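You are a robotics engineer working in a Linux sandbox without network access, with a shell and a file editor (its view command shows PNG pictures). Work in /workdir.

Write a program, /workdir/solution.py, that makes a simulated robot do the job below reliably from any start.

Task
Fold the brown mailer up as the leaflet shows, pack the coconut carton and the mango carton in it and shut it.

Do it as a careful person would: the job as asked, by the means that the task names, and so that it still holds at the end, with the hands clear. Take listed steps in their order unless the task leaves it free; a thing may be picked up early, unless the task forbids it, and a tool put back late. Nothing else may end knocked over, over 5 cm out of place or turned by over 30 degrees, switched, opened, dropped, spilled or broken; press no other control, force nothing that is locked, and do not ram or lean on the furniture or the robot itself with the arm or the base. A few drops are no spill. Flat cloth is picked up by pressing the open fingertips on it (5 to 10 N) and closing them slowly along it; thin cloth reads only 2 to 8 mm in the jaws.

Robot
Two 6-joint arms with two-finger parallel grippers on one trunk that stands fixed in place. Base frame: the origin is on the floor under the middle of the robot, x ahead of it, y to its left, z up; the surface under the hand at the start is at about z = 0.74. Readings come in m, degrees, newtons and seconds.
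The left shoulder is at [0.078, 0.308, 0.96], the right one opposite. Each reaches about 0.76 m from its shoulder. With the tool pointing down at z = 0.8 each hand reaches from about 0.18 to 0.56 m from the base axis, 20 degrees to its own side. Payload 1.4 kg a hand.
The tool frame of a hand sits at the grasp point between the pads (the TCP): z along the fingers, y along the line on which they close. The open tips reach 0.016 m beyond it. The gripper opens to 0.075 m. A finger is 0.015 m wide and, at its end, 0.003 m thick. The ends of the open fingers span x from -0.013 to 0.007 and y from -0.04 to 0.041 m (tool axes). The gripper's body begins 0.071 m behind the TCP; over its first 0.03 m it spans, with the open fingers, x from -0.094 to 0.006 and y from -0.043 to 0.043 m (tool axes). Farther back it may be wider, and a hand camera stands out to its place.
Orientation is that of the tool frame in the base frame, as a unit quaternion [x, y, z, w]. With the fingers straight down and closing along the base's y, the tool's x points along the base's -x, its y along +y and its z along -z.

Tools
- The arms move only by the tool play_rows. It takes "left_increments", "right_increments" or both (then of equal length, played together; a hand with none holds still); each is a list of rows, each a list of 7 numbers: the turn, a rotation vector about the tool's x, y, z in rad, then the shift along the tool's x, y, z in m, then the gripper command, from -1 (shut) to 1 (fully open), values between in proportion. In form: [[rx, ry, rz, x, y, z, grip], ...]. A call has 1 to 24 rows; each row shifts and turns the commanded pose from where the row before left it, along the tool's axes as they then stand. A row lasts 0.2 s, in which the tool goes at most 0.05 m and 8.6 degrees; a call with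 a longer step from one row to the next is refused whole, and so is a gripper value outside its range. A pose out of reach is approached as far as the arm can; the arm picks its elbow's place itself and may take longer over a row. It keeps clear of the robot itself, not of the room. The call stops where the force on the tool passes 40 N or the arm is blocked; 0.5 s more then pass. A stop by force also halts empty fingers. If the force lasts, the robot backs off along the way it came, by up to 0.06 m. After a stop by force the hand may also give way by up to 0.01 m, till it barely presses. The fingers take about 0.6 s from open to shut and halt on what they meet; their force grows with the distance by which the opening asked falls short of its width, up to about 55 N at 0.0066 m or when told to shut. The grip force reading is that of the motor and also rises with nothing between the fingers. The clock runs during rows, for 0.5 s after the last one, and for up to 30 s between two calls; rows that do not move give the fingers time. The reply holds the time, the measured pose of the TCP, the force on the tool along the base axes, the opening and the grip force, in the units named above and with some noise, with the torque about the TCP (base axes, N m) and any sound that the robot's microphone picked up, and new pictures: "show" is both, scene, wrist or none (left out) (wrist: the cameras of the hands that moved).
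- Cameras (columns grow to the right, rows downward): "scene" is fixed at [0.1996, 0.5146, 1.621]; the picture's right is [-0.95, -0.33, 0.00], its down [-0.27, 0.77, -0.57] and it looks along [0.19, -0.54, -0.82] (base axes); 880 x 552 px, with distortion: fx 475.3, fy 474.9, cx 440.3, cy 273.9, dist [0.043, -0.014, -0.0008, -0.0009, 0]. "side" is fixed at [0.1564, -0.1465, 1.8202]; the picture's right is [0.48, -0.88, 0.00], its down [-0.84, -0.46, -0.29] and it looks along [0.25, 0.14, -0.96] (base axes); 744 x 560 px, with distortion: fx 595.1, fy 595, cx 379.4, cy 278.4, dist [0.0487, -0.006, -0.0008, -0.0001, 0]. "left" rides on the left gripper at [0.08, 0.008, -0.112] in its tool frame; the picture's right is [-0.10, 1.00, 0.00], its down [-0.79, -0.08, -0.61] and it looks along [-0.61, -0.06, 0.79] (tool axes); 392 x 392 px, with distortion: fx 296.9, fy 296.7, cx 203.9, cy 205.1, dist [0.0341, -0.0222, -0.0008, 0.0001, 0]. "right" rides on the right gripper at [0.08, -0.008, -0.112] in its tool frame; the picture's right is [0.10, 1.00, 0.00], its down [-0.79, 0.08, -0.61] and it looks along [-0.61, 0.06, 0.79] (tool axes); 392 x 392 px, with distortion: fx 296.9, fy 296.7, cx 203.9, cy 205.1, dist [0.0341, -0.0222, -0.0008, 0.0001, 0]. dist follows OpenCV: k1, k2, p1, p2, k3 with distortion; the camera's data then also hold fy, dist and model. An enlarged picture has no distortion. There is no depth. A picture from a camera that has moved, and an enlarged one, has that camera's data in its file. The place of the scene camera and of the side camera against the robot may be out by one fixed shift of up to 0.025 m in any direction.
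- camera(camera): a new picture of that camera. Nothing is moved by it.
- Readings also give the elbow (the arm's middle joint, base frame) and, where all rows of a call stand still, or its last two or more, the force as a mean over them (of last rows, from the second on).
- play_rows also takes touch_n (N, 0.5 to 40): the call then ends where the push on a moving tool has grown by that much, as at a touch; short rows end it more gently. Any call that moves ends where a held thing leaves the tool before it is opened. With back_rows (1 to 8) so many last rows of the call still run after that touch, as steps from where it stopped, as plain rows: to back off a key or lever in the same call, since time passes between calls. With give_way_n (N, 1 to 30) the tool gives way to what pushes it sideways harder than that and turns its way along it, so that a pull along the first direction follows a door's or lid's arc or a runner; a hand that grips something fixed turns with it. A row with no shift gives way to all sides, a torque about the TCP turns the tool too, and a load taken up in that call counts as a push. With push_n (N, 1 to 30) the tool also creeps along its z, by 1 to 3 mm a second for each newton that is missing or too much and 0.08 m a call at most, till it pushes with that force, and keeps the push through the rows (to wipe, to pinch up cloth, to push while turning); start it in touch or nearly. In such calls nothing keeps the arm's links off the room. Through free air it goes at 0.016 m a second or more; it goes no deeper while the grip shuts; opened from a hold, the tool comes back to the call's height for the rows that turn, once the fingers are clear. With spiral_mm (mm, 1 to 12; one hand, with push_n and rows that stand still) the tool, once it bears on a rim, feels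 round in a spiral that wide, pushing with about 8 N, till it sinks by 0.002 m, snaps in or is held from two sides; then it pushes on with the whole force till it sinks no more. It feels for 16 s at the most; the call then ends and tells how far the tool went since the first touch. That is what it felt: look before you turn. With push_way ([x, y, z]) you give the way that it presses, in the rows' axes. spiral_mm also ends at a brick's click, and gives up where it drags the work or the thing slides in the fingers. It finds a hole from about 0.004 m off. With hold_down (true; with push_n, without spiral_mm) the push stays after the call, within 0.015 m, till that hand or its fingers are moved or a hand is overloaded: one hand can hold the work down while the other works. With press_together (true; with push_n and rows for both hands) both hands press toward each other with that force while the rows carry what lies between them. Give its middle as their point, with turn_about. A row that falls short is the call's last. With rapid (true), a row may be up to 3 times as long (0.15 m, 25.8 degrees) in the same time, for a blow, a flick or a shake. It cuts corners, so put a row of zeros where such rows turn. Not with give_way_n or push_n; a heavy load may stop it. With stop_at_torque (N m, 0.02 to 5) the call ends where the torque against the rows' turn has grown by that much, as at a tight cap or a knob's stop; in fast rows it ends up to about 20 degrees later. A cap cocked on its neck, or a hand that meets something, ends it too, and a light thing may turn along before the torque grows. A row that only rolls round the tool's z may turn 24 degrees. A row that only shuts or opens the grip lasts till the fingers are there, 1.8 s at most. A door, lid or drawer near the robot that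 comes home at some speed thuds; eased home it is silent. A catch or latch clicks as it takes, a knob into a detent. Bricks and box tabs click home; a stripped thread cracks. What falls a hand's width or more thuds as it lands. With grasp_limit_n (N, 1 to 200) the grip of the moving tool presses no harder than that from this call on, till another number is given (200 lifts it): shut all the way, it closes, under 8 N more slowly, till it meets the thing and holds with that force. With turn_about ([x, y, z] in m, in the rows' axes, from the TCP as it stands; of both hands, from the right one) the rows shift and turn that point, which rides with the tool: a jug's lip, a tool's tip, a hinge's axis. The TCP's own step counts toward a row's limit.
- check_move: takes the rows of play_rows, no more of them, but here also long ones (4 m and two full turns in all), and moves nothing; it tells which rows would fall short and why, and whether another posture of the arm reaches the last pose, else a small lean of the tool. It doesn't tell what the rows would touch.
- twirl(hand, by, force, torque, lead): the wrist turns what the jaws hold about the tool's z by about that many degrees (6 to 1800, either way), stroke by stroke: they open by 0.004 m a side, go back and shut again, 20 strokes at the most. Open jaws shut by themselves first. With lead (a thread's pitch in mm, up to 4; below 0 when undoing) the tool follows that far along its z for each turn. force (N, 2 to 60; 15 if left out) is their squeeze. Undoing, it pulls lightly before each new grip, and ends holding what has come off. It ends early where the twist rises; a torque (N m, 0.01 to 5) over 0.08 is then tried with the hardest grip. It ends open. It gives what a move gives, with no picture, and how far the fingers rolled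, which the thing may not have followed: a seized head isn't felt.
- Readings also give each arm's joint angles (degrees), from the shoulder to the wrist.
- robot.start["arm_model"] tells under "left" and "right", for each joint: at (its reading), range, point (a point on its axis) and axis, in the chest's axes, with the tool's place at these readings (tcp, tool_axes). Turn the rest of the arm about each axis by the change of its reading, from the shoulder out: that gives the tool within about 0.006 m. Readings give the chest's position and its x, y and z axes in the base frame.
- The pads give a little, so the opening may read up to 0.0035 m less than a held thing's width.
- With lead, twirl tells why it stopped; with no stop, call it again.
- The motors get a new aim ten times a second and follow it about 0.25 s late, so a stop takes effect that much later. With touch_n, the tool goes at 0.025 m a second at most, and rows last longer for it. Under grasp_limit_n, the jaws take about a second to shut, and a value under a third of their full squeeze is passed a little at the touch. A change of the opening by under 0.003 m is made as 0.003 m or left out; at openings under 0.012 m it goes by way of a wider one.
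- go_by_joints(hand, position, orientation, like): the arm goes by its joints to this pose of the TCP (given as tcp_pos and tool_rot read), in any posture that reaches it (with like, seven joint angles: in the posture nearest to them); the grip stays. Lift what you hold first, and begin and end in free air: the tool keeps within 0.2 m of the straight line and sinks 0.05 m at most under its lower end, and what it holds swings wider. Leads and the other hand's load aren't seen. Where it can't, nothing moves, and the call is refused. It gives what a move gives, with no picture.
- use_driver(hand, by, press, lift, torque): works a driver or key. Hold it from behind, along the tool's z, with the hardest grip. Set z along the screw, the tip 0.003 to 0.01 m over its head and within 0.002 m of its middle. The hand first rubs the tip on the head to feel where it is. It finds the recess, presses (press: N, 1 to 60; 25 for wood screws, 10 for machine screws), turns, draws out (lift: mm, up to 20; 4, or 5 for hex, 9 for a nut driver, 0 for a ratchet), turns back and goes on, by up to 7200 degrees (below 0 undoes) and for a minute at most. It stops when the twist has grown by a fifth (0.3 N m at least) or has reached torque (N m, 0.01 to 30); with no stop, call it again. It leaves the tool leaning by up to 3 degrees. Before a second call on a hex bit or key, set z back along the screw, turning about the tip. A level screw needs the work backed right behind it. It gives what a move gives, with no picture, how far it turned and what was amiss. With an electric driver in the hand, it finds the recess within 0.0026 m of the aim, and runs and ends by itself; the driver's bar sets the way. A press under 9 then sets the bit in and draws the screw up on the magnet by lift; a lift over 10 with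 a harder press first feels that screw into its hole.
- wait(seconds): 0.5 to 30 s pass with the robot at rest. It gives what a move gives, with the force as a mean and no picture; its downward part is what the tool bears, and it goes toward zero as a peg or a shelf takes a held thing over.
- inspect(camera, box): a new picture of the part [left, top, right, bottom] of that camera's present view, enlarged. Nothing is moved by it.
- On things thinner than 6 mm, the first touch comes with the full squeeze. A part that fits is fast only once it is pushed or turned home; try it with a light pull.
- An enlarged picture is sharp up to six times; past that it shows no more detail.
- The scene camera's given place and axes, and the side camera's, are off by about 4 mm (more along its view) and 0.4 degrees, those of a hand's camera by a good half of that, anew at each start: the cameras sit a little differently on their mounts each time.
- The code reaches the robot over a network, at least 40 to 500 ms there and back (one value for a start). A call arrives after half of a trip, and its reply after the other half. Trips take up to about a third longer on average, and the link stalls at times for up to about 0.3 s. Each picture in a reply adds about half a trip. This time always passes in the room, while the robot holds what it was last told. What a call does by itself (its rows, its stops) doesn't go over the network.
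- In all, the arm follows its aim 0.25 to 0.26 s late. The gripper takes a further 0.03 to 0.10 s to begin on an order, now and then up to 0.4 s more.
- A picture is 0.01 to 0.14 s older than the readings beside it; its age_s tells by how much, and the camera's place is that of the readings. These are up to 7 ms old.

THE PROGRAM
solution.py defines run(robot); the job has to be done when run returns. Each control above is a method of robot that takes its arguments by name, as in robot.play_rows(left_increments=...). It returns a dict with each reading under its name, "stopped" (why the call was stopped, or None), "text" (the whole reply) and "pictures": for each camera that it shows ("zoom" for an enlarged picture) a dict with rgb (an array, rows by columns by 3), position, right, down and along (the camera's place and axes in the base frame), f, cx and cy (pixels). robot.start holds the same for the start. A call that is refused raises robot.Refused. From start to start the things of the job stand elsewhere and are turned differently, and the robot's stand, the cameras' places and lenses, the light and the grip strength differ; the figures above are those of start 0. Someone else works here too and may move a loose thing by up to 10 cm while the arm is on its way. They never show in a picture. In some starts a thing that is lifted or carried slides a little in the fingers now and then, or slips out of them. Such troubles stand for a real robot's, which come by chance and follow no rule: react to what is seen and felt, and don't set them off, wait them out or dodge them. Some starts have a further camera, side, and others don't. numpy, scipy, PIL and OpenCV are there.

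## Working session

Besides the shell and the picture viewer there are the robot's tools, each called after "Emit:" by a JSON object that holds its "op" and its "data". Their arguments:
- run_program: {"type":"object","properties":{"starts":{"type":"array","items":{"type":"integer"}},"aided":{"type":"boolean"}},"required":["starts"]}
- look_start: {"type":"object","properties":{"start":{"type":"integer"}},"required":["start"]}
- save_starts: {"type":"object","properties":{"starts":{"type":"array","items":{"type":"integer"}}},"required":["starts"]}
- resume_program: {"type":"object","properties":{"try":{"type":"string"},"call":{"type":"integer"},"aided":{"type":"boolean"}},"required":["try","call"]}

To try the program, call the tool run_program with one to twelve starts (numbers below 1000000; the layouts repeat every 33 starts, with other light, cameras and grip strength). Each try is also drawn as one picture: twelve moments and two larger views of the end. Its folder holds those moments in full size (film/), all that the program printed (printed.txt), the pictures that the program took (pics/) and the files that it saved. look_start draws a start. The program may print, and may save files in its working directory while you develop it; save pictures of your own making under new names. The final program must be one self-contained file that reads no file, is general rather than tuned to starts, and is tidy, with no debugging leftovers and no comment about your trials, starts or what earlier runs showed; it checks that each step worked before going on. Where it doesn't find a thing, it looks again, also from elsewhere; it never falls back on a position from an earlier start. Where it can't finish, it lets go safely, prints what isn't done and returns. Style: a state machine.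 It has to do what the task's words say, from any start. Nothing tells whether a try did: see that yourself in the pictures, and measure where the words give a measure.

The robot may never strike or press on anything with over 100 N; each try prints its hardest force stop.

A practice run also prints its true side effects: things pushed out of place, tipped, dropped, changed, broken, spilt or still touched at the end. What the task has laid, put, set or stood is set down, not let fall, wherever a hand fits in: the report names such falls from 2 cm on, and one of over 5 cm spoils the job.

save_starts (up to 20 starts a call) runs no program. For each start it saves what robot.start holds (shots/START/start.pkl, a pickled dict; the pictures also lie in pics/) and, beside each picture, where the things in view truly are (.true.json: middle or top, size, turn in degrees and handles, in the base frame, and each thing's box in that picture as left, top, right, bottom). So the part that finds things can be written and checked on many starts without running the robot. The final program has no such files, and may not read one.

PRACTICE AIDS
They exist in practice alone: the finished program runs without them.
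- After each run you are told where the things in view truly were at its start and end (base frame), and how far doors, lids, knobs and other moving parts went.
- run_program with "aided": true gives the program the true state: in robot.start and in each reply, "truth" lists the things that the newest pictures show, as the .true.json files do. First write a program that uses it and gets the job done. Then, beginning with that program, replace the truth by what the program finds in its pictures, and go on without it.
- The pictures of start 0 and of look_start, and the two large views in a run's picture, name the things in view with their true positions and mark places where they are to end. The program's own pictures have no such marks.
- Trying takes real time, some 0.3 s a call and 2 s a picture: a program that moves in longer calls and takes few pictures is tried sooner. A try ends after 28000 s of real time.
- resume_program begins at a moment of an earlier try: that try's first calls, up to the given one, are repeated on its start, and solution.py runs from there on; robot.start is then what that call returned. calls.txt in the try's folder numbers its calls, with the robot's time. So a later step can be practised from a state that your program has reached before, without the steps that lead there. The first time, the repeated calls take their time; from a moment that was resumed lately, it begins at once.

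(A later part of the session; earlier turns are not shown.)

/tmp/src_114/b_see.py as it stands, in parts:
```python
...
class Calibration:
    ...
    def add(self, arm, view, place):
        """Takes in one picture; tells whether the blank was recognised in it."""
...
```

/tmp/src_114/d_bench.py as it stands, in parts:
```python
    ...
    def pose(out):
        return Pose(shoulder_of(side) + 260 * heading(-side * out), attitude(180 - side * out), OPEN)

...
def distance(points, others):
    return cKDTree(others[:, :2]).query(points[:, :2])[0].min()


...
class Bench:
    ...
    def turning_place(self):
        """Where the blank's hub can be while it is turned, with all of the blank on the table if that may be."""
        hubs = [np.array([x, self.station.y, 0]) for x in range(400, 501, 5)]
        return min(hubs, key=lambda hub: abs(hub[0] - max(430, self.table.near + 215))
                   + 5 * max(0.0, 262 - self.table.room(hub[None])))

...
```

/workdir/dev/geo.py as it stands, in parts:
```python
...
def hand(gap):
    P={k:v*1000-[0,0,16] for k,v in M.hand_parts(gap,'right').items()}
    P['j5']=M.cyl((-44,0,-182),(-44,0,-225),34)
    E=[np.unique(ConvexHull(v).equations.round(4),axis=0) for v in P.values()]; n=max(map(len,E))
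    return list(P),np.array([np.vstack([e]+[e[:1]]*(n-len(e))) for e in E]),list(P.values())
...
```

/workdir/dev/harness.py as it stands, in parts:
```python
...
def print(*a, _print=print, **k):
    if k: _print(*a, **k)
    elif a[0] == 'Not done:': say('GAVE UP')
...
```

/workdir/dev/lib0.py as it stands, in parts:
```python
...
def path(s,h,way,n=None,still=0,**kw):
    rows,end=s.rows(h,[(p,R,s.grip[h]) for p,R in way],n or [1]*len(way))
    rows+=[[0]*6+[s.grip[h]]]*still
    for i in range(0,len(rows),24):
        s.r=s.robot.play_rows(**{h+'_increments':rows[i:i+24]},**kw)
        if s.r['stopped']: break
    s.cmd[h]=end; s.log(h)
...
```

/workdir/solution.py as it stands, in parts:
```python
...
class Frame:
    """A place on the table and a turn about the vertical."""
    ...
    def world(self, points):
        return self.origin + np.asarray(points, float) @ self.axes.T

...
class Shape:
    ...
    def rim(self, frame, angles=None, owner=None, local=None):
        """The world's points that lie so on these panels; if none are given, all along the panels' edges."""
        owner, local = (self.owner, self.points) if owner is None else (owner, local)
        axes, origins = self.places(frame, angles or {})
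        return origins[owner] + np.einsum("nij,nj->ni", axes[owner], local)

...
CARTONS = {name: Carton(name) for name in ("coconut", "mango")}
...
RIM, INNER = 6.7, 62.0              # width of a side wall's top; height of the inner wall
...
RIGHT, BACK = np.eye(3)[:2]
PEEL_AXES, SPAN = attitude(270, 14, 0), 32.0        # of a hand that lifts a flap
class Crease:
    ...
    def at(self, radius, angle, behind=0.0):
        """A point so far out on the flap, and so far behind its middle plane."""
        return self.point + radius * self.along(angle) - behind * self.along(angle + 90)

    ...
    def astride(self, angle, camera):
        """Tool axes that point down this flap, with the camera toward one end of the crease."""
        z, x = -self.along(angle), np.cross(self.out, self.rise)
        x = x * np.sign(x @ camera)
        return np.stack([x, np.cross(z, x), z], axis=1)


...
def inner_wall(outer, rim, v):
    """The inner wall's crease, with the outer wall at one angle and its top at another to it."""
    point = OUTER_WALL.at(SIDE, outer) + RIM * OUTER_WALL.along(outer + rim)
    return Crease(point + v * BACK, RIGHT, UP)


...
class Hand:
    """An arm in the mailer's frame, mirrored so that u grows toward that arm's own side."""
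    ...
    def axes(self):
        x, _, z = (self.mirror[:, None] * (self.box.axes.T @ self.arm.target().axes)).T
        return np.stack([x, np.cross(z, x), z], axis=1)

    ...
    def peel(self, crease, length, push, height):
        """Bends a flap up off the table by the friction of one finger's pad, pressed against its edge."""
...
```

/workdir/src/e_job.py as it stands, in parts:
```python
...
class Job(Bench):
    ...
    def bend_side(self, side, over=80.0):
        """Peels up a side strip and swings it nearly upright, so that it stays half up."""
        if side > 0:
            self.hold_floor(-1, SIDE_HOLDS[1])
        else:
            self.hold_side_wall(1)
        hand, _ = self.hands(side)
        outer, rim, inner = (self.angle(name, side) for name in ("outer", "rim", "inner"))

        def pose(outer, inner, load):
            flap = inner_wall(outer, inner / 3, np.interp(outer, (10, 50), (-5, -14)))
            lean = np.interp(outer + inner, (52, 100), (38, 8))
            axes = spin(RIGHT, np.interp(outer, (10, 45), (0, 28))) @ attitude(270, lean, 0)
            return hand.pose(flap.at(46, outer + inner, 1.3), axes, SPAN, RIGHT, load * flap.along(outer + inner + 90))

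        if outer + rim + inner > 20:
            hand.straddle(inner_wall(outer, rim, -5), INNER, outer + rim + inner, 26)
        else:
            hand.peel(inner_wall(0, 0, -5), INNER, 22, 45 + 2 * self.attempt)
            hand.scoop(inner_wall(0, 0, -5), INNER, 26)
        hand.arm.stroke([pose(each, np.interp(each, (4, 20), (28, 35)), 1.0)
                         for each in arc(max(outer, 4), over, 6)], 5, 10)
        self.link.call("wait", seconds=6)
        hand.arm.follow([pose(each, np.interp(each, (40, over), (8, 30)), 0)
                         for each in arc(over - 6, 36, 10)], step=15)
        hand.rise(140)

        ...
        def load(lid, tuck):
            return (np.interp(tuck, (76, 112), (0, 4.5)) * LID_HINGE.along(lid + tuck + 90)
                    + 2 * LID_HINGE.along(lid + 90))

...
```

```bash
cd /workdir && grep -n "SIZE =" src/*.py; sed -n '1,22p' src/d_bench.py; sed -n '/def put_aside/,/def lay_out/p' src/d_bench.py | head -90; sed -n '/def lay_out/,/def measure/p' src/d_bench.py
```

```text
src/b_see.py:373:    SIZE = np.array([108.0, 46.0, 21.0])


# ---------------------------------------------------------------- the work place

MIDDLE = Frame(440, 0, -90)         # of the table before the robot
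WORK_AREA = np.mgrid[280:701:20, -260:261:20, :1].reshape(3, -1).T
# Places (u, v, z) and attitudes from which each hand's camera looks over the table, and at the flat blank.
TABLE_LOOK = (280, -130, 300, 0, 24, 270)
HIGH_LOOKS = ((110, 0, 150, 270, 0, 0), (60, -70, 110, 0, 12, 270), (130, 0, 110, 315, 30, 330),
              (20, 10, 120, 280, 0, 0))
LOW_LOOKS = ((30, -90, 70, 0, 12, 270), (40, -10, 70, 0, 15, 270), (100, -50, 60, 0, 45, 0),
             (130, 85, 60, 270, 12, 0), (90, 30, 70, 270, 40, 275), (215, 0, 60, 270, 12, 0),
             (130, 0, 80, 270, 60, 345), (80, 0, 70, 270, 25, 270), (20, 30, 80, 315, 0, 0))
# Those from which it looks at the flaps while the walls are folded, and at the box that they make.
FLAP_LOOKS = ((140, -70, 140, 305, 0, 0), (170, -20, 150, 5, 0, 0))
BOX_LOOKS = ((200, -30, 170, 350, 30, 0), (160, -60, 150, 310, 25, 330))
HUB = np.array([0.0, 50.0, 0.0])    # middle of the smallest circle round the blank
# Spots, clear of edges and creases, by which a fingertip can slide the blank.
DRAG_SPOTS = np.array([(side * u, v, 0) for side in (1, -1) for u, v in (
    (196, 24), (196, -24), (125, 30), (125, -30), (114, 88), (114, -88), (106, 182), (45, 256), (55, 200), (55, 148),
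    (55, 88), (55, 0), (55, -88))], float)
# Boxes round the open hand, from its fingertips in tool axes: body, fingers, camera.
    def put_aside(self, name, swept):
        lean, tilt = self.take(name, ANY_GRASPS)
        _, arm, taken = self.load
        others = [CARTONS[other].rim(frame) for other, frame in self.cartons.items() if other != name]

        def pose_at(spot):
            return Pose(spot.origin + taken.tip[2] * UP, grasp_axes(spot.yaw, lean, tilt))

        def merit(spot):
            outline = CARTONS[name].rim(spot)
            room = min(self.free_room(spot, swept), self.table.margin(outline) - 15, 2 * arm.room(pose_at(spot)),
                       arm.room(Pose(spot.origin + 55 * UP, attitude(spot.yaw))),
                       *(distance(outline, other) - 50 for other in others))
            return min(room, 25) - np.hypot(spot.x - 460, abs(spot.y) - 380) / 20

        spot = max((Frame(x, -arm.side * y, 180 + arm.side * yaw) for x in range(340, 581, 40)
                    for y in range(350, 501, 30) for yaw in (0, -30, 30)), key=merit)
        self.carry(taken._replace(opening=0).moved(38 * UP), 12)
        self.carry(pose_at(spot).moved(38 * UP))
        self.set_down(pose_at(spot))
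        self.cartons[name] = spot
        arm.shift(45 * UP, step=15)

    def turning_place(self):
        """Where the blank's hub can be while it is turned, with all of the blank on the table if that may be."""
        hubs = [np.array([x, self.station.y, 0]) for x in range(400, 501, 5)]
        return min(hubs, key=lambda hub: abs(hub[0] - max(430, self.table.near + 215))
                   + 5 * max(0.0, 262 - self.table.room(hub[None])))

    def slide(self, goal, share, turn):
        """The frames in which the blank's hub goes a share of the way to a goal while it turns."""
        hub, frames = self.box.world(HUB), []
        for done in np.linspace(0, 1, 13):
            yaw = self.box.yaw + done * turn
            middle = hub + (goal - hub) * share * min(1, done * (1 + abs(turn) / 70))
            frames.append(Frame(*(middle - spin(UP, yaw) @ HUB)[:2], yaw))
        return frames

    def plan_drag(self):
        """The frames of the longest next slide toward the station, and the spot for each hand that takes part."""
        turn = wrap(self.station.yaw - self.box.yaw)
        goal = self.station.world(HUB) if abs(turn) < 30 else self.turning_place()
        way = np.linalg.norm(goal - self.box.world(HUB))
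        slides = [(share, part * np.clip(turn, -70, 70)) for share in (1, 0.6, 0.3) for part in (1, 0.75, 0.5, 0.25, 0)]
        for share, part in sorted(slides, key=lambda each: -each[0] * way - 2 * abs(each[1])):
            frames = self.slide(goal, share, part)
            paths = np.array([frame.world(DRAG_SPOTS) for frame in frames])
            left, right = (np.minimum(paths[..., 0] - max(self.table.near + 18, 283), 492 - np.linalg.norm(
                (paths - shoulder_of(arm.side))[..., :2], axis=-1)).min(axis=0) for arm in self.arms)
            apart = (paths[:, :, None, 1] - paths[:, None, :, 1]).min(axis=0) - 195
            room = np.minimum(np.minimum.outer(left, right), apart)
            if room.max() > 0:
                merit = np.where(room > 0, np.minimum(room, 30) + apart / 10, 0)
                return frames, dict(zip(self.arms, DRAG_SPOTS[list(np.unravel_index(merit.argmax(), merit.shape))]))
        arm, frames = self.hands(-np.sign(self.box.world(HUB)[1]))[0].arm, self.slide(goal, 0.6, 0)
        if min(arm.room(drag_pose(arm, frame.world(HUB))) for frame in frames) < 3:
            raise Failed("the mailer is out of reach")
        return frames, {arm: HUB - 12 * BACK}

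    def drag(self, frames, spots, force=10.0):
        """Slides the flat blank through the frames with each hand's fingertips pressed on a spot of it."""
        ways = {}
        for arm, spot in spots.items():
            poses = [drag_pose(arm, frame.world(spot) + CARD * UP) for frame in frames]
            arm.swing(poses[0].moved(55 * UP))
            arm.learn()
            arm.follow([poses[0].moved(20 * UP)], rest=1)
            arm.learn(5.0)
            pulls = [arm.exerting(pose, force * (0.6 * unit(pose.tip - last.tip + 1e-6) - 0.8 * UP))
                     for last, pose in zip(poses, poses[1:])]
            ways[arm] = [arm.exerting(poses[0], -0.8 * force * UP)] * 6 + pulls + pulls[-1:] * 2
            ways[arm] += [arm.exerting(poses[-1], -0.8 * force * UP)]
        self.link.play({arm: arm.rows([way[0]._replace(strain=np.zeros(6))], 0, 3) for arm, way in ways.items()})
        steady = {arm: arm.steady for arm in ways}
        with suppress(Blocked):
            if not self.link.play({arm: arm.rows(way, 0, 1) for arm, way in ways.items()}, push_n=force):
                for arm in ways:
                    arm.stay_on_line(arm.aim, arm.sent, -UP, force / STIFFNESS)
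        for arm in ways:
            arm.steady = steady[arm]
        self.link.play({arm: arm.rows([arm.target().moved(50 * UP)], 0, 4) for arm in ways})

    def in_place(self, slack=0.0):
        x, y, _ = self.box.origin - self.station.origin
        turn = wrap(self.box.yaw - self.station.yaw)
        return -5 - slack < x < 8 + slack and abs(y) < 15 + slack and abs(turn) < 3 + slack / 3

    def lay_out(self):
    def lay_out(self):
        """Brings the blank to the station, with the cartons out of the way."""
        for _ in range(16):
            view = self.overview()
            self.box, _ = self.spot_blank(view)
            for name, carton in self.cartons.items():
                self.spot_carton(name, view, carton.x, carton.y)
            frames, spots = ([self.box], None) if self.in_place() else self.plan_drag()
            swept = np.concatenate([MAILER.rim(frame) for frame in frames])
            in_way = [name for name, carton in self.cartons.items()
                      if self.free_room(carton, swept) < 0 or self.grasp_of(carton, UPRIGHT_GRASP)[0] < 6]
            if in_way:
                self.put_aside(in_way[0], swept)
            elif spots:
                self.drag(frames, spots)
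            else:
                return
        raise Failed("the mailer can't be brought into place")

    def measure(self):
```

```bash
cd /workdir && sed -n '22,30p' src/d_bench.py; sed -n '/def free_room/,/def [a-z_]*(self/p' src/d_bench.py; grep -n "self.station =" src/*.py; grep -n "HAND_BOXES\|HAND_PARTS" src/*.py | head -5
cat > /tmp/zone.py <<'EOF'
import sys,glob,pickle,re,numpy as np
sys.path.insert(0,'/workdir')
exec(open('/workdir/solution.py').read())
# lowest points of the hand during the scoop, in the mailer's frame
class A:
    side=1
    def clear_of_slab(s,p): return p
h=Hand(A(),Frame(0,0,0))
cr=inner_wall(0,0,-5)
p=h.pose(cr.at(INNER+8,0,0),cr.astride(26,-BACK),SPAN,cr.out)
print('tip',p.tip.round(),'\naxes',p.axes.round(2))
for nm,(x,y,z) in dict(body1=(-94,43,-87),body2=(6,43,-87),body3=(-94,43,-117),b4=(-94,-43,-87),b5=(6,-43,-87),b6=(-94,-43,-117),cam=(104,22,-124),cam2=(104,-22,-124)).items():
    print(nm,(p.tip+p.axes@[x,y,z]).round())
EOF
python /tmp/zone.py
```

```text
# Boxes round the open hand, from its fingertips in tool axes: body, fingers, camera.
HAND_BOXES = np.array([((-94, -50, -220), (30, 50, -45)), ((-50, -48, -45), (7, 48, 0)),
                       ((6, -25, -160), (104, 25, -115))])
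# Ways to take a carton: lean of the hand along it, tilt across it, skew against it.
UPRIGHT_GRASP = [(0, 0, 0)]     # only an upright hand passes the open lid
ANY_GRASPS = [(lean, tilt, skew) for lean in (0, 12, 24, 34, 42, -12, -24) for tilt in (0, 7, -7, 14, -14)
              for skew in (0, 15, -15, 28, -28)]


    def free_room(self, carton, swept):
        """How far a carton lies from the blank's way and from where the hands will work."""
        outline = CARTONS["mango"].rim(carton)
        return min(distance(outline, swept) - 20, np.linalg.norm(outline - self.station.origin, axis=1).min() - 300,
                   np.linalg.norm(outline - self.turning_place(), axis=1).min() - 265)

    def put_aside(self, name, swept):
src/d_bench.py:77:        self.scene = self.table = self.box = self.station = self.load = None
src/d_bench.py:211:        self.station = Frame(np.clip(min(nearest, farthest), 355, 402), 0, -90)
src/d_bench.py:23:HAND_BOXES = np.array([((-94, -50, -220), (30, 50, -45)), ((-50, -48, -45), (7, 48, 0)),
src/d_bench.py:57:    return np.maximum(HAND_BOXES[:, :1] - local, local - HAND_BOXES[:, 1:]).max(axis=2).min(initial=99.0)
tip [226.  -5.  16.] 
axes [[ 0.   -0.44 -0.9 ]
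 [-1.    0.    0.  ]
 [ 0.    0.9  -0.44]]
body1 [285.  89.  92.]
body2 [285. -11.  92.]
body3 [312.  89. 106.]
b4 [323.  89.  15.]
b5 [323. -11.  15.]
b6 [350.  89.  28.]
cam [ 328. -109.   90.]
cam2 [ 347. -109.   50.]
```

```bash
cd /workdir && python - <<'EOF'
def sub(p,a,b):
    s=open(p).read(); assert s.count(a)==1,(p,a); open(p,'w').write(s.replace(a,b))
sub('src/d_bench.py','''# Boxes round the open hand''','''# Where a hand's body comes down to the table while its finger gets under a side strip.
HEEL_SPOTS = np.array([(side * 335, v, 0) for side in (1, -1) for v in range(-40, 101, 10)], float)
# Boxes round the open hand''')
sub('src/d_bench.py','''.min() - 300,
                   np.linalg.norm(outline - self.turning_place()''','''.min() - 300,
                   distance(outline, self.station.world(HEEL_SPOTS)) - 22,
                   np.linalg.norm(outline - self.turning_place()''')
sub('src/e_job.py','''            hand.peel(inner_wall(0, 0, -5), INNER, 22, 45 + 2 * self.attempt)
''','''            # Peeled twice, the inner wall's crease gets so soft that it folds in place of the wall's top.
            if outer + rim + inner < 10 or self.attempt > 1:
                hand.peel(inner_wall(0, 0, -5), INNER, 22, 45 + 2 * self.attempt)
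''')
EOF
cat src/*.py > solution.py; grep -n "^def distance" -A4 solution.py; grep -n "def rim" -A8 solution.py | head -30
cat > /tmp/zone2.py <<'EOF'
import glob,json,numpy as np
exec(open('/workdir/solution.py').read())
seen={}
for d in sorted(glob.glob('/workdir/shots/*')):
    n=int(d.split('/')[-1])%33
    if n in seen: continue
    C={}
    for f in glob.glob(d+'/pics/*.true.json'):
        T=json.load(open(f)); T=T if isinstance(T,list) else T.get('things',T)
        for t in T:
            if 'carton' in t['name']: C[t['name'][:5]]=Frame(t['centre'][0]*1000,t['centre'][1]*1000,t['yaw'])
    if len(C)==2: seen[n]=C
st=Frame(390,0,-90); old=new=0
for n,C in sorted(seen.items()):
    for k,c in C.items():
        o=CARTONS['mango'].rim(c); a=np.linalg.norm(o-st.origin,axis=1).min()-300; b=distance(o,st.world(HEEL_SPOTS))-22
        old+=a<0; new+=(a>=0 and b<0)
        if a>=0 and b<5: print(n,k,round(c.x),round(c.y),round(c.yaw),'old %.0f heel %.0f'%(a,b))
print(len(seen),old,new)
EOF
python /tmp/zone2.py; echo $((217582%33)) $((1053%33)) $((27%33))
```

```text
1230:def distance(points, others):
1231-    return cKDTree(others[:, :2]).query(points[:, :2])[0].min()
1232-
1233-
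1234-class Load(NamedTuple):
737:    def rim(self, frame, angles=None, owner=None, local=None):
738-        """The world's points that lie so on these panels; if none are given, all along the panels' edges."""
739-        owner, local = (self.owner, self.points) if owner is None else (owner, local)
740-        axes, origins = self.places(frame, angles or {})
741-        return origins[owner] + np.einsum("nij,nj->ni", axes[owner], local)
742-
743-    def pieces(self, frame, angles=None):
744-        points = self.rim(frame, angles)
745-        return [points[self.owner == index] for index in range(len(self.sides))]
1 mango 489 -342 -140 old 16 heel -20
2 mango 465 -419 118 old 67 heel 4
9 mango 476 -396 65 old 49 heel -19
11 cocon 354 368 -52 old 12 heel -21
13 mango 389 -369 75 old 11 heel -20
15 cocon 318 358 64 old 9 heel -6
16 mango 532 -333 126 old 4 heel -10
17 cocon 509 397 -109 old 60 heel -11
18 cocon 444 351 -17 old 28 heel -20
21 cocon 434 392 65 old 36 heel -21
23 mango 293 -361 -118 old 16 heel -7
25 mango 452 -395 154 old 51 heel -6
27 mango 472 -351 148 old 7 heel -21
28 cocon 505 393 -143 old 53 heel -14
30 cocon 545 341 -139 old 16 heel -13
31 mango 509 -380 -157 old 73 heel 4
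32 cocon 411 362 -127 old 5 heel -22
33 31 15
13 30 27
```

```bash
cd /workdir && cat src/*.py | diff - solution.py && echo same && wc -l solution.py && diff /tmp/solution_114.py solution.py; ls runs | tail -30
```

```text
same
2262 solution.py
1189a1190,1191
> # Where a hand's body comes down to the table while its finger gets under a side strip.
> HEEL_SPOTS = np.array([(side * 335, v, 0) for side in (1, -1) for v in range(-40, 101, 10)], float)
1462a1465
>                    distance(outline, self.station.world(HEEL_SPOTS)) - 22,
1825c1828,1830
<             hand.peel(inner_wall(0, 0, -5), INNER, 22, 45 + 2 * self.attempt)
---
>             # Peeled twice, the inner wall's crease gets so soft that it folds in place of the wall's top.
>             if outer + rim + inner < 10 or self.attempt > 1:
>                 hand.peel(inner_wall(0, 0, -5), INNER, 22, 45 + 2 * self.attempt)
109_start619980
109_start652792
109_start774900
109_start874087
109_start934287
110_start1053
110_start189389
110_start652792
111_start652792
112_start652792
113_start652792
114_start159494
114_start216878
114_start217582
114_start228290
114_start254823
114_start267755
114_start377840
114_start584090
114_start770435
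114_start842456
114_start848933
114_start882933
115_start217582
115_start889504
116_start217582
117_start217582
118_start889504
119_start217582
120_start217582
```

```bash
cd /workdir && sed -n 1170,1560p solution.py
```

```text
# ---------------------------------------------------------------- the work place

MIDDLE = Frame(440, 0, -90)         # of the table before the robot
WORK_AREA = np.mgrid[280:701:20, -260:261:20, :1].reshape(3, -1).T
# Places (u, v, z) and attitudes from which each hand's camera looks over the table, and at the flat blank.
TABLE_LOOK = (280, -130, 300, 0, 24, 270)
HIGH_LOOKS = ((110, 0, 150, 270, 0, 0), (60, -70, 110, 0, 12, 270), (130, 0, 110, 315, 30, 330),
              (20, 10, 120, 280, 0, 0))
LOW_LOOKS = ((30, -90, 70, 0, 12, 270), (40, -10, 70, 0, 15, 270), (100, -50, 60, 0, 45, 0),
             (130, 85, 60, 270, 12, 0), (90, 30, 70, 270, 40, 275), (215, 0, 60, 270, 12, 0),
             (130, 0, 80, 270, 60, 345), (80, 0, 70, 270, 25, 270), (20, 30, 80, 315, 0, 0))
# Those from which it looks at the flaps while the walls are folded, and at the box that they make.
FLAP_LOOKS = ((140, -70, 140, 305, 0, 0), (170, -20, 150, 5, 0, 0))
BOX_LOOKS = ((200, -30, 170, 350, 30, 0), (160, -60, 150, 310, 25, 330))
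HUB = np.array([0.0, 50.0, 0.0])    # middle of the smallest circle round the blank
# Spots, clear of edges and creases, by which a fingertip can slide the blank.
DRAG_SPOTS = np.array([(side * u, v, 0) for side in (1, -1) for u, v in (
    (196, 24), (196, -24), (125, 30), (125, -30), (114, 88), (114, -88), (106, 182), (45, 256), (55, 200), (55, 148),
    (55, 88), (55, 0), (55, -88))], float)
# Where a hand's body comes down to the table while its finger gets under a side strip.
HEEL_SPOTS = np.array([(side * 335, v, 0) for side in (1, -1) for v in range(-40, 101, 10)], float)
# Boxes round the open hand, from its fingertips in tool axes: body, fingers, camera.
HAND_BOXES = np.array([((-94, -50, -220), (30, 50, -45)), ((-50, -48, -45), (7, 48, 0)),
                       ((6, -25, -160), (104, 25, -115))])
# Ways to take a carton: lean of the hand along it, tilt across it, skew against it.
UPRIGHT_GRASP = [(0, 0, 0)]     # only an upright hand passes the open lid
ANY_GRASPS = [(lean, tilt, skew) for lean in (0, 12, 24, 34, 42, -12, -24) for tilt in (0, 7, -7, 14, -14)
              for skew in (0, 15, -15, 28, -28)]


def rest_pose(side, picture):
    """The pose out to an arm's side in which it hides least of the work from the camera of this picture."""
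    def pose(out):
        return Pose(shoulder_of(side) + 260 * heading(-side * out), attitude(180 - side * out), OPEN)

    def merit(out):
        view = View(picture)
        view.hide_arm(side, pose(out))
        return view.clear(view.camera.project(WORK_AREA)).mean() - abs(out - 100) / 600

    return pose(max(range(40, 141, 10), key=merit))


def grasp_axes(camera, lean, tilt):
    return spin(heading(camera), tilt) @ attitude(camera, lean, camera)


def drag_pose(arm, tip):
    """The closed fingertips at a point; a hand that leant any further would jam when it is pushed along."""
    x, y, _ = shoulder_of(arm.side) - tip
    return Pose(tip, attitude(180, np.interp(np.hypot(x, y), (420, 470), (0, 7)), azimuth_of((x, y))))


def hand_room(pose, points):
    """How far the open hand keeps from these points."""
    local = (points - pose.tip) @ pose.axes
    return np.maximum(HAND_BOXES[:, :1] - local, local - HAND_BOXES[:, 1:]).max(axis=2).min(initial=99.0)


def distance(points, others):
    return cKDTree(others[:, :2]).query(points[:, :2])[0].min()


class Load(NamedTuple):
    """The carton that an arm holds, and the pose in which it was taken."""
    name: str
    arm: Arm
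    taken: Pose


class Bench:
    """The robot and what it knows of the table: finds things, and lays them out for the work."""

    def __init__(self, robot):
        self.link = Link(robot)
        self.arms = self.link.arms
        self.scene = self.table = self.box = self.station = self.load = None
        self.angles, self.cartons, self.trims = {}, {}, {}
        self.carrier = 1        # the side of the hand that last held a carton
        self.rests = {side: rest_pose(side, robot.start["pictures"]["scene"]) for side in (1, -1)}

    def hands(self, side=1):
        """The hand of that side, and the other."""
        left, right = (Hand(arm, self.box) for arm in self.arms)
        return (right, left) if side > 0 else (left, right)

    def aside(self, arm):
        """Swings an arm out to its side, out of the way."""
        if np.linalg.norm(arm.target().tip - self.rests[arm.side].tip) > 30:
            self.lift(arm)
            arm.swing(self.rests[arm.side], 45)

    def lift(self, arm, height=90.0):
        if arm.target().tip[2] < height - 10:
            arm.follow([arm.within_reach(arm.target().moved((height - arm.target().tip[2]) * UP))])

    def raw_view(self, arm):
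        """A picture from a hand's camera, in the place where the readings put it."""
        view = View(self.link.call("camera", camera=arm.name)["pictures"][arm.name])
        tip, axes = arm.reading()
        view.hide(tip + hand_shape(arm.gap()) @ axes.T, 9)
        return view

    def view(self, camera, trim=0.0):
        """A picture with its camera's place corrected, and with the robot masked in it."""
        bearer = {arm.name: arm for arm in self.arms}.get(camera)
        if bearer:
            view, (tip, axes) = self.raw_view(bearer), bearer.reading()
            view.camera = view.camera.moved(error_terms(bearer.side, tip, axes) @ bearer.model + trim, tip)
        else:
            view = View(self.link.call("camera", camera=camera)["pictures"][camera])
            view.camera = self.scene or view.camera
            view.hide(SLAB, 3)
            view.hide_balls(POLE)
        for arm in self.arms:
            if arm is not bearer:
                view.hide_arm(arm.side, arm.pose())
        return view

    def overview(self):
        for arm in self.arms:
            self.aside(arm)
        return self.view("scene")

    def blank_sightings(self, view):
        """Where the scene picture seems to show the flat blank; then the same near where each hand's camera sees it."""
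        yield find(view, MAILER, {}, MIDDLE, 280, 180)[0]
        for arm in self.arms:
            Hand(arm, MIDDLE).look_from(TABLE_LOOK)
            frame, _ = find(self.view(arm.name), MAILER, {}, MIDDLE, 280, 180)
            self.aside(arm)
            yield find(view, MAILER, {}, frame, 50, 10)[0]

    def spot_blank(self, view):
        """Where the scene picture shows the flat blank, and the height that suits it there."""
        for frame in self.blank_sightings(view):
            change, _, agree, seen = fit_outline(view, frame, frame.origin, np.zeros(6), SCENE_SPREAD, (8, 6, 4, 3))
            if agree >= max(100, 0.7 * seen):
                return frame.moved(-change[3], -change[4], -np.degrees(change[2])), change[5]
        raise Failed("the flat mailer isn't to be seen")

    def calibrate(self, looks):
        """Learns the errors of both arms and of the scene camera from pictures of the flat blank."""
        before, _ = self.spot_blank(self.overview())
        calibration = Calibration(self.arms, before)
        stand = before if self.station else Frame(np.clip(before.x, 378, 430), np.clip(before.y, -70, 70), -90)
        for arm in self.arms:
            hand, taken = Hand(arm, stand), 0
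            for place in looks:
                hand.look_from(place)
                taken += calibration.add(arm, self.raw_view(arm), place)
            self.aside(arm)
            if taken < 0.6 * len(looks):
                raise Failed(f"the {arm.name} hand's camera doesn't show the flat mailer")
        view = self.view("scene")
        after, height = self.spot_blank(view)
        if np.linalg.norm(after.origin - before.origin) > 4 or abs(wrap(after.yaw - before.yaw)) > 1:
            raise Failed("the mailer has been moved")
        self.box, self.trims = calibration.frame, calibration.trims()
        change = np.r_[0, 0, np.radians(wrap(self.box.yaw - after.yaw)), self.box.origin - after.origin + height * UP]
        change = fit_outline(view, self.box, after.origin, change, SCENE_SPREAD, (6, 4, 3))[0]
        self.scene = view.camera = view.camera.moved(change, after.origin)
        return view

    def sighting(self, name, view, x, y, reach):
        """The frame within a reach of a place at which a picture best shows a carton, and how well."""
        if self.angles:
            view.hide(MAILER.pieces(self.box, self.angles), 2)
        return find(view, CARTONS[name], {}, Frame(x, y, 0), reach, 90)

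    def spot_carton(self, name, view, x, y):
        frame, agree = self.sighting(name, view, x, y, 140)
        if agree > 0.66:
            self.cartons[name] = frame
        return agree > 0.66

    def look_for_carton(self, name, x, y):
        """Looks at a place on the table with a hand's camera."""
        arm, other = (hand.arm for hand in self.hands(1 if y < 0 else -1))
        spot = np.array([x, y, 0.0])
        back, card = unit((shoulder_of(arm.side) - spot) * [1, 1, 0]), MAILER.rim(self.box, self.angles)
        poses = [arm.within_reach(Pose(spot + by * back + (65 + by / 2) * UP, attitude(azimuth_of(back)), OPEN))
                 for by in range(70, 231, 40)]
        self.aside(other)
        self.lift(arm)
        arm.swing(max(poses, key=lambda pose: min(hand_room(pose, card), 30)), rest=2)
        return self.spot_carton(name, self.view(arm.name), x, y)

    def likely_places(self, name):
        """Where a carton was last, where the scene picture shows its like, and then all over the table."""
        if name in self.cartons:
            yield self.cartons[name].origin[:2]
        view = self.overview()
        sightings = sorted((self.sighting(name, view, 480, y, 330) for y in (300, -300)), key=lambda each: -each[1])
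        yield from (frame.origin[:2] for frame, agree in sightings if agree > 0.5)
        yield from ((x, side * y) for side in (1, -1) for x, y in ((420, 400), (580, 400), (560, 200), (380, 200)))

    def seek_carton(self, name):
        if not any(self.look_for_carton(name, *place) for place in self.likely_places(name)):
            raise Failed(f"the {name} carton isn't to be seen")

    def survey(self):
        """Finds the things, and the place where both hands reach the mailer best and the table has room for it."""
        view = self.calibrate(HIGH_LOOKS)
        view.hide(MAILER.pieces(self.box), 6)
        for name, shape in CARTONS.items():
            self.seek_carton(name)
            view.hide(shape.pieces(self.cartons[name]), 6)
        self.table = Table(view)
        nearest, farthest = max(378, self.table.near + 95), self.table.depth(0, 160) - 294
        self.station = Frame(np.clip(min(nearest, farthest), 355, 402), 0, -90)

    def grasp_of(self, carton, grasps):
        """The best of these ways to take a carton across its width: room, arm, pose, lean and tilt."""
        best, card = (-np.inf,), MAILER.rim(self.box, self.angles)
        card = card[card[:, 2] > 15]
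        for lean, tilt, skew in sorted(grasps, key=lambda grasp: np.abs(grasp) @ [1, 3, 2]):
            for arm in self.arms:
                for camera in (carton.yaw + skew, carton.yaw + skew + 180):
                    pose = Pose(carton.origin + (8 + 0.5 * abs(tilt)) * UP, grasp_axes(camera, lean, tilt), OPEN)
                    over = pose.moved(45 * UP)
                    room = min(arm.room(pose), arm.room(over), hand_room(pose, card), hand_room(over, card),
                               self.table.room(pose.tip + HAND_CORNERS @ pose.axes.T), carton.y * -arm.side + 40)
                    best = max(best, (room, arm, pose, lean, tilt), key=lambda each: each[0])
            if best[0] > 10:
                break
        return best

    def take(self, name, grasps):
        """Looks at a carton from close by and grips it; tells how the hand leans and tilts."""
        for least in (0.8, 0.7, 0.5):
            self.seek_carton(name)
            carton = self.cartons[name]
            room, arm, pose, lean, tilt = self.grasp_of(carton, grasps)
            if room < 1:
                raise Failed(f"the {name} carton is out of reach")
            self.aside(self.hands(-arm.side)[0].arm)
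            self.lift(arm, 55)
            arm.swing(pose.moved(45 * UP), 25)
            arm.learn()
            arm.follow([pose.moved(26 * UP)], step=15, rest=1)
            arm.settle(2.0)
            if CARTONS[name].fills([self.view(arm.name)], carton) > least:
                break
        else:
            raise Failed(f"the {name} carton isn't under the hand")
        self.pick(Load(name, arm, pose), pose)
        return lean, tilt

    def pick(self, load, pose):
        """Lowers the open hand round a carton, and grips it lightly."""
        load.arm.follow([pose], step=8, rest=1)
        load.arm.settle(3.0)
        load.arm.grip(0, 8, grasp_limit_n=10)
        self.load, self.carrier = load, load.arm.side
        self.check_load()

    def check_load(self):
        name, arm, _ = self.load
        if not 38 < arm.gap() < 54:
            self.load, self.cartons[name] = None, Frame(*arm.pose().tip[:2], self.cartons[name].yaw)
            raise Failed(f"the {name} carton isn't in the hand")

    def carry(self, pose, step=20.0):
        stop = self.load.arm.swing(pose, step)
        self.check_load()
        if stop and np.linalg.norm(self.load.arm.pose().tip - pose.tip) > 15:
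            raise Failed(f"the {self.load.name} carton can't be carried there")

    def set_down(self, pose, opening=OPEN):
        """Lowers the carton from over its place till it rests there, and lets go of it."""
        arm = self.load.arm
        arm.learn()
        self.carry(pose.moved(28 * UP), 15)
        arm.settle(2.0)
        self.carry(pose.moved(10 * UP), 8)
        self.carry(pose.moved(-4 * UP), 4)
        arm.grip(opening, grasp_limit_n=200)
        self.load = None

    def put_back(self):
        """Sets the carton that a hand still holds down where it was taken."""
        arm, place = self.load.arm, self.load.taken._replace(opening=0.0)
        hand, now = self.hands(arm.side)[0], arm.target()._replace(opening=0.0)
        if np.linalg.norm(hand.place()[:2]) < 200:
            for u, v, z in ((hand.place()[0], -6, 104), (180, -20, 104), (270, -25, 46)):
                self.carry(now._replace(tip=self.box.world(hand.mirror * (u, v, z))))
        self.carry(place.moved(38 * UP))
        self.set_down(place)

    def free_room(self, carton, swept):
        """How far a carton lies from the blank's way and from where the hands will work."""
        outline = CARTONS["mango"].rim(carton)
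        return min(distance(outline, swept) - 20, np.linalg.norm(outline - self.station.origin, axis=1).min() - 300,
                   distance(outline, self.station.world(HEEL_SPOTS)) - 22,
                   np.linalg.norm(outline - self.turning_place(), axis=1).min() - 265)

    def put_aside(self, name, swept):
        lean, tilt = self.take(name, ANY_GRASPS)
        _, arm, taken = self.load
        others = [CARTONS[other].rim(frame) for other, frame in self.cartons.items() if other != name]

        def pose_at(spot):
            return Pose(spot.origin + taken.tip[2] * UP, grasp_axes(spot.yaw, lean, tilt))

        def merit(spot):
            outline = CARTONS[name].rim(spot)
            room = min(self.free_room(spot, swept), self.table.margin(outline) - 15, 2 * arm.room(pose_at(spot)),
                       arm.room(Pose(spot.origin + 55 * UP, attitude(spot.yaw))),
                       *(distance(outline, other) - 50 for other in others))
            return min(room, 25) - np.hypot(spot.x - 460, abs(spot.y) - 380) / 20

        spot = max((Frame(x, -arm.side * y, 180 + arm.side * yaw) for x in range(340, 581, 40)
                    for y in range(350, 501, 30) for yaw in (0, -30, 30)), key=merit)
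        self.carry(taken._replace(opening=0).moved(38 * UP), 12)
        self.carry(pose_at(spot).moved(38 * UP))
        self.set_down(pose_at(spot))
        self.cartons[name] = spot
        arm.shift(45 * UP, step=15)

    def turning_place(self):
        """Where the blank's hub can be while it is turned, with all of the blank on the table if that may be."""
        hubs = [np.array([x, self.station.y, 0]) for x in range(400, 501, 5)]
        return min(hubs, key=lambda hub: abs(hub[0] - max(430, self.table.near + 215))
                   + 5 * max(0.0, 262 - self.table.room(hub[None])))

    def slide(self, goal, share, turn):
        """The frames in which the blank's hub goes a share of the way to a goal while it turns."""
        hub, frames = self.box.world(HUB), []
        for done in np.linspace(0, 1, 13):
            yaw = self.box.yaw + done * turn
            middle = hub + (goal - hub) * share * min(1, done * (1 + abs(turn) / 70))
            frames.append(Frame(*(middle - spin(UP, yaw) @ HUB)[:2], yaw))
        return frames

    def plan_drag(self):
        """The frames of the longest next slide toward the station, and the spot for each hand that takes part."""
        turn = wrap(self.station.yaw - self.box.yaw)
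        goal = self.station.world(HUB) if abs(turn) < 30 else self.turning_place()
        way = np.linalg.norm(goal - self.box.world(HUB))
        slides = [(share, part * np.clip(turn, -70, 70)) for share in (1, 0.6, 0.3) for part in (1, 0.75, 0.5, 0.25, 0)]
        for share, part in sorted(slides, key=lambda each: -each[0] * way - 2 * abs(each[1])):
            frames = self.slide(goal, share, part)
            paths = np.array([frame.world(DRAG_SPOTS) for frame in frames])
            left, right = (np.minimum(paths[..., 0] - max(self.table.near + 18, 283), 492 - np.linalg.norm(
                (paths - shoulder_of(arm.side))[..., :2], axis=-1)).min(axis=0) for arm in self.arms)
            apart = (paths[:, :, None, 1] - paths[:, None, :, 1]).min(axis=0) - 195
            room = np.minimum(np.minimum.outer(left, right), apart)
            if room.max() > 0:
                merit = np.where(room > 0, np.minimum(room, 30) + apart / 10, 0)
                return frames, dict(zip(self.arms, DRAG_SPOTS[list(np.unravel_index(merit.argmax(), merit.shape))]))
        arm, frames = self.hands(-np.sign(self.box.world(HUB)[1]))[0].arm, self.slide(goal, 0.6, 0)
        if min(arm.room(drag_pose(arm, frame.world(HUB))) for frame in frames) < 3:
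            raise Failed("the mailer is out of reach")
        return frames, {arm: HUB - 12 * BACK}

    def drag(self, frames, spots, force=10.0):
        """Slides the flat blank through the frames with each hand's fingertips pressed on a spot of it."""
        ways = {}
        for arm, spot in spots.items():
            poses = [drag_pose(arm, frame.world(spot) + CARD * UP) for frame in frames]
            arm.swing(poses[0].moved(55 * UP))
            arm.learn()
            arm.follow([poses[0].moved(20 * UP)], rest=1)
            arm.learn(5.0)
            pulls = [arm.exerting(pose, force * (0.6 * unit(pose.tip - last.tip + 1e-6) - 0.8 * UP))
                     for last, pose in zip(poses, poses[1:])]
            ways[arm] = [arm.exerting(poses[0], -0.8 * force * UP)] * 6 + pulls + pulls[-1:] * 2
            ways[arm] += [arm.exerting(poses[-1], -0.8 * force * UP)]
        self.link.play({arm: arm.rows([way[0]._replace(strain=np.zeros(6))], 0, 3) for arm, way in ways.items()})
        steady = {arm: arm.steady for arm in ways}
        with suppress(Blocked):
            if not self.link.play({arm: arm.rows(way, 0, 1) for arm, way in ways.items()}, push_n=force):
                for arm in ways:
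                    arm.stay_on_line(arm.aim, arm.sent, -UP, force / STIFFNESS)
        for arm in ways:
            arm.steady = steady[arm]
        self.link.play({arm: arm.rows([arm.target().moved(50 * UP)], 0, 4) for arm in ways})

    def in_place(self, slack=0.0):
        x, y, _ = self.box.origin - self.station.origin
        turn = wrap(self.box.yaw - self.station.yaw)
        return -5 - slack < x < 8 + slack and abs(y) < 15 + slack and abs(turn) < 3 + slack / 3

    def lay_out(self):
        """Brings the blank to the station, with the cartons out of the way."""
        for _ in range(16):
            view = self.overview()
            self.box, _ = self.spot_blank(view)
            for name, carton in self.cartons.items():
```

```bash
cd /workdir && cat /tmp/zone2.py; ls runs | sed 's/.*start//' | sort -u | wc -l
```

```text
import glob,json,numpy as np
exec(open('/workdir/solution.py').read())
seen={}
for d in sorted(glob.glob('/workdir/shots/*')):
    n=int(d.split('/')[-1])%33
    if n in seen: continue
    C={}
    for f in glob.glob(d+'/pics/*.true.json'):
        T=json.load(open(f)); T=T if isinstance(T,list) else T.get('things',T)
        for t in T:
            if 'carton' in t['name']: C[t['name'][:5]]=Frame(t['centre'][0]*1000,t['centre'][1]*1000,t['yaw'])
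    if len(C)==2: seen[n]=C
st=Frame(390,0,-90); old=new=0
for n,C in sorted(seen.items()):
    for k,c in C.items():
        o=CARTONS['mango'].rim(c); a=np.linalg.norm(o-st.origin,axis=1).min()-300; b=distance(o,st.world(HEEL_SPOTS))-22
        old+=a<0; new+=(a>=0 and b<0)
        if a>=0 and b<5: print(n,k,round(c.x),round(c.y),round(c.yaw),'old %.0f heel %.0f'%(a,b))
print(len(seen),old,new)
116
```

```bash
cd /workdir && sed -n 1560,1600p solution.py; grep -n "def room" -A14 solution.py | head -60
```

```text
            for name, carton in self.cartons.items():
                self.spot_carton(name, view, carton.x, carton.y)
            frames, spots = ([self.box], None) if self.in_place() else self.plan_drag()
            swept = np.concatenate([MAILER.rim(frame) for frame in frames])
            in_way = [name for name, carton in self.cartons.items()
                      if self.free_room(carton, swept) < 0 or self.grasp_of(carton, UPRIGHT_GRASP)[0] < 6]
            if in_way:
                self.put_aside(in_way[0], swept)
            elif spots:
                self.drag(frames, spots)
            else:
                return
        raise Failed("the mailer can't be brought into place")

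    def measure(self):
        """Calibrates again at the station, in the postures of the work."""
        self.calibrate(FLAP_LOOKS + LOW_LOOKS + BOX_LOOKS)
        if not self.in_place(9):
            raise Failed("the mailer isn't in its place")

    def angle(self, name, side=0):
        return self.angles.get((name, side), 0.0)

    def look(self, side, moved):
        """A hand's camera tells where the mailer is and how the moved creases stand (given as expected, or None)."""
        hand, views = self.hands(side)[0], []
        for place in BOX_LOOKS if self.angle("inner", -1) > 75 else FLAP_LOOKS:
            hand.look_from(place)
            views.append(self.view(hand.arm.name, self.trims.get((hand.arm.name, place), 0.0)))
        expected = self.angles | {key: angle for key, angle in moved.items() if angle is not None}
        frame, angles, agree = read_mailer(views, self.box, expected, list(moved))
        for guess in (expected, self.angles):
            if agree < 0.52:
                others = [read_mailer(views, place, guess, list(moved))
                          for place in mailer_places(views, self.box, guess)]
                frame, angles, agree = max((frame, angles, agree), *others, key=lambda each: each[2])
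        if agree < 0.45:
            raise Failed("the mailer isn't to be seen where it was")
        shift = np.linalg.norm(frame.origin - self.box.origin)
        self.box, self.angles = frame, angles
        return self.look(side, dict.fromkeys(moved)) if shift > 25 else views
296:    def room(self, pose):
297-        """How far a pose keeps the joints from their limits and the hand from the robot's slab."""
298-        read = displaced(pose, -self.error(pose))
299-        return min(posture(self.side, *read)[1], slab_room(*read))
300-
301-    def within_reach(self, pose):
302-        """The pose, drawn in toward the shoulder as far as it has to be."""
303-        inward = unit((shoulder_of(self.side) - pose.tip) * [1, 1, 0])
304-        return next((pose.moved(by * inward) for by in range(0, 200, 10)
305-                     if self.room(pose.moved(by * inward)) > 7), pose)
306-
307-    def clear_of_slab(self, pose):
308-        """The pose, tilted about its fingertips as far as the hand has to keep off the robot's slab."""
309-        if slab_room(*pose[:2]) > 35:
310-            return pose
--
997:    def room(self, points):
998-        return self.stand.query(points[..., :2])[0].min()
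999-
1000-    def depth(self, y, width):
1001-        """How far ahead the table is free in a lane."""
1002-        return self.stand.data[np.abs(self.stand.data[:, 1] - y) < width / 2, 0].min()
1003-
1004-
1005-# ---------------------------------------------------------------- the mailer's creases
1006-
1007-HINGE_Z = CARD / 2
1008-WALL_V, WALL = 56.5, 63.5           # creases of the front and back wall; their height
1009-EAR_U, EAR = 89.5, 53.0             # creases of the ears; their length
1010-SIDE_U, SIDE = 93.2, 63.1           # creases of the outer side walls; their height
1011-RIM, INNER = 6.7, 62.0              # width of a side wall's top; height of the inner wall
```

```bash
cd /workdir && python - <<'E'
import os,random
used={int(d.split('start')[-1]) for d in os.listdir('runs') if 'start' in d}
used|={int(d) for d in os.listdir('shots') if d.isdigit()}
random.seed(121)
for batch in ([13,30,27,1,9,17,18,21,28,32,11,15],[16,23,25,13,30,4,7,10,19,22,26,31]):
    out=[]
    for l in batch:
        while True:
            n=random.randrange(1000,30000)*33+l
            if n not in used: break
        used.add(n); out.append(n)
    print(out)
E
```

```text
[127393, 268914, 664317, 977395, 463098, 709616, 223791, 697476, 897067, 598058, 224708, 390372]
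[341929, 232640, 950623, 721954, 489486, 96067, 763990, 818641, 976060, 905377, 956795, 686926]
```

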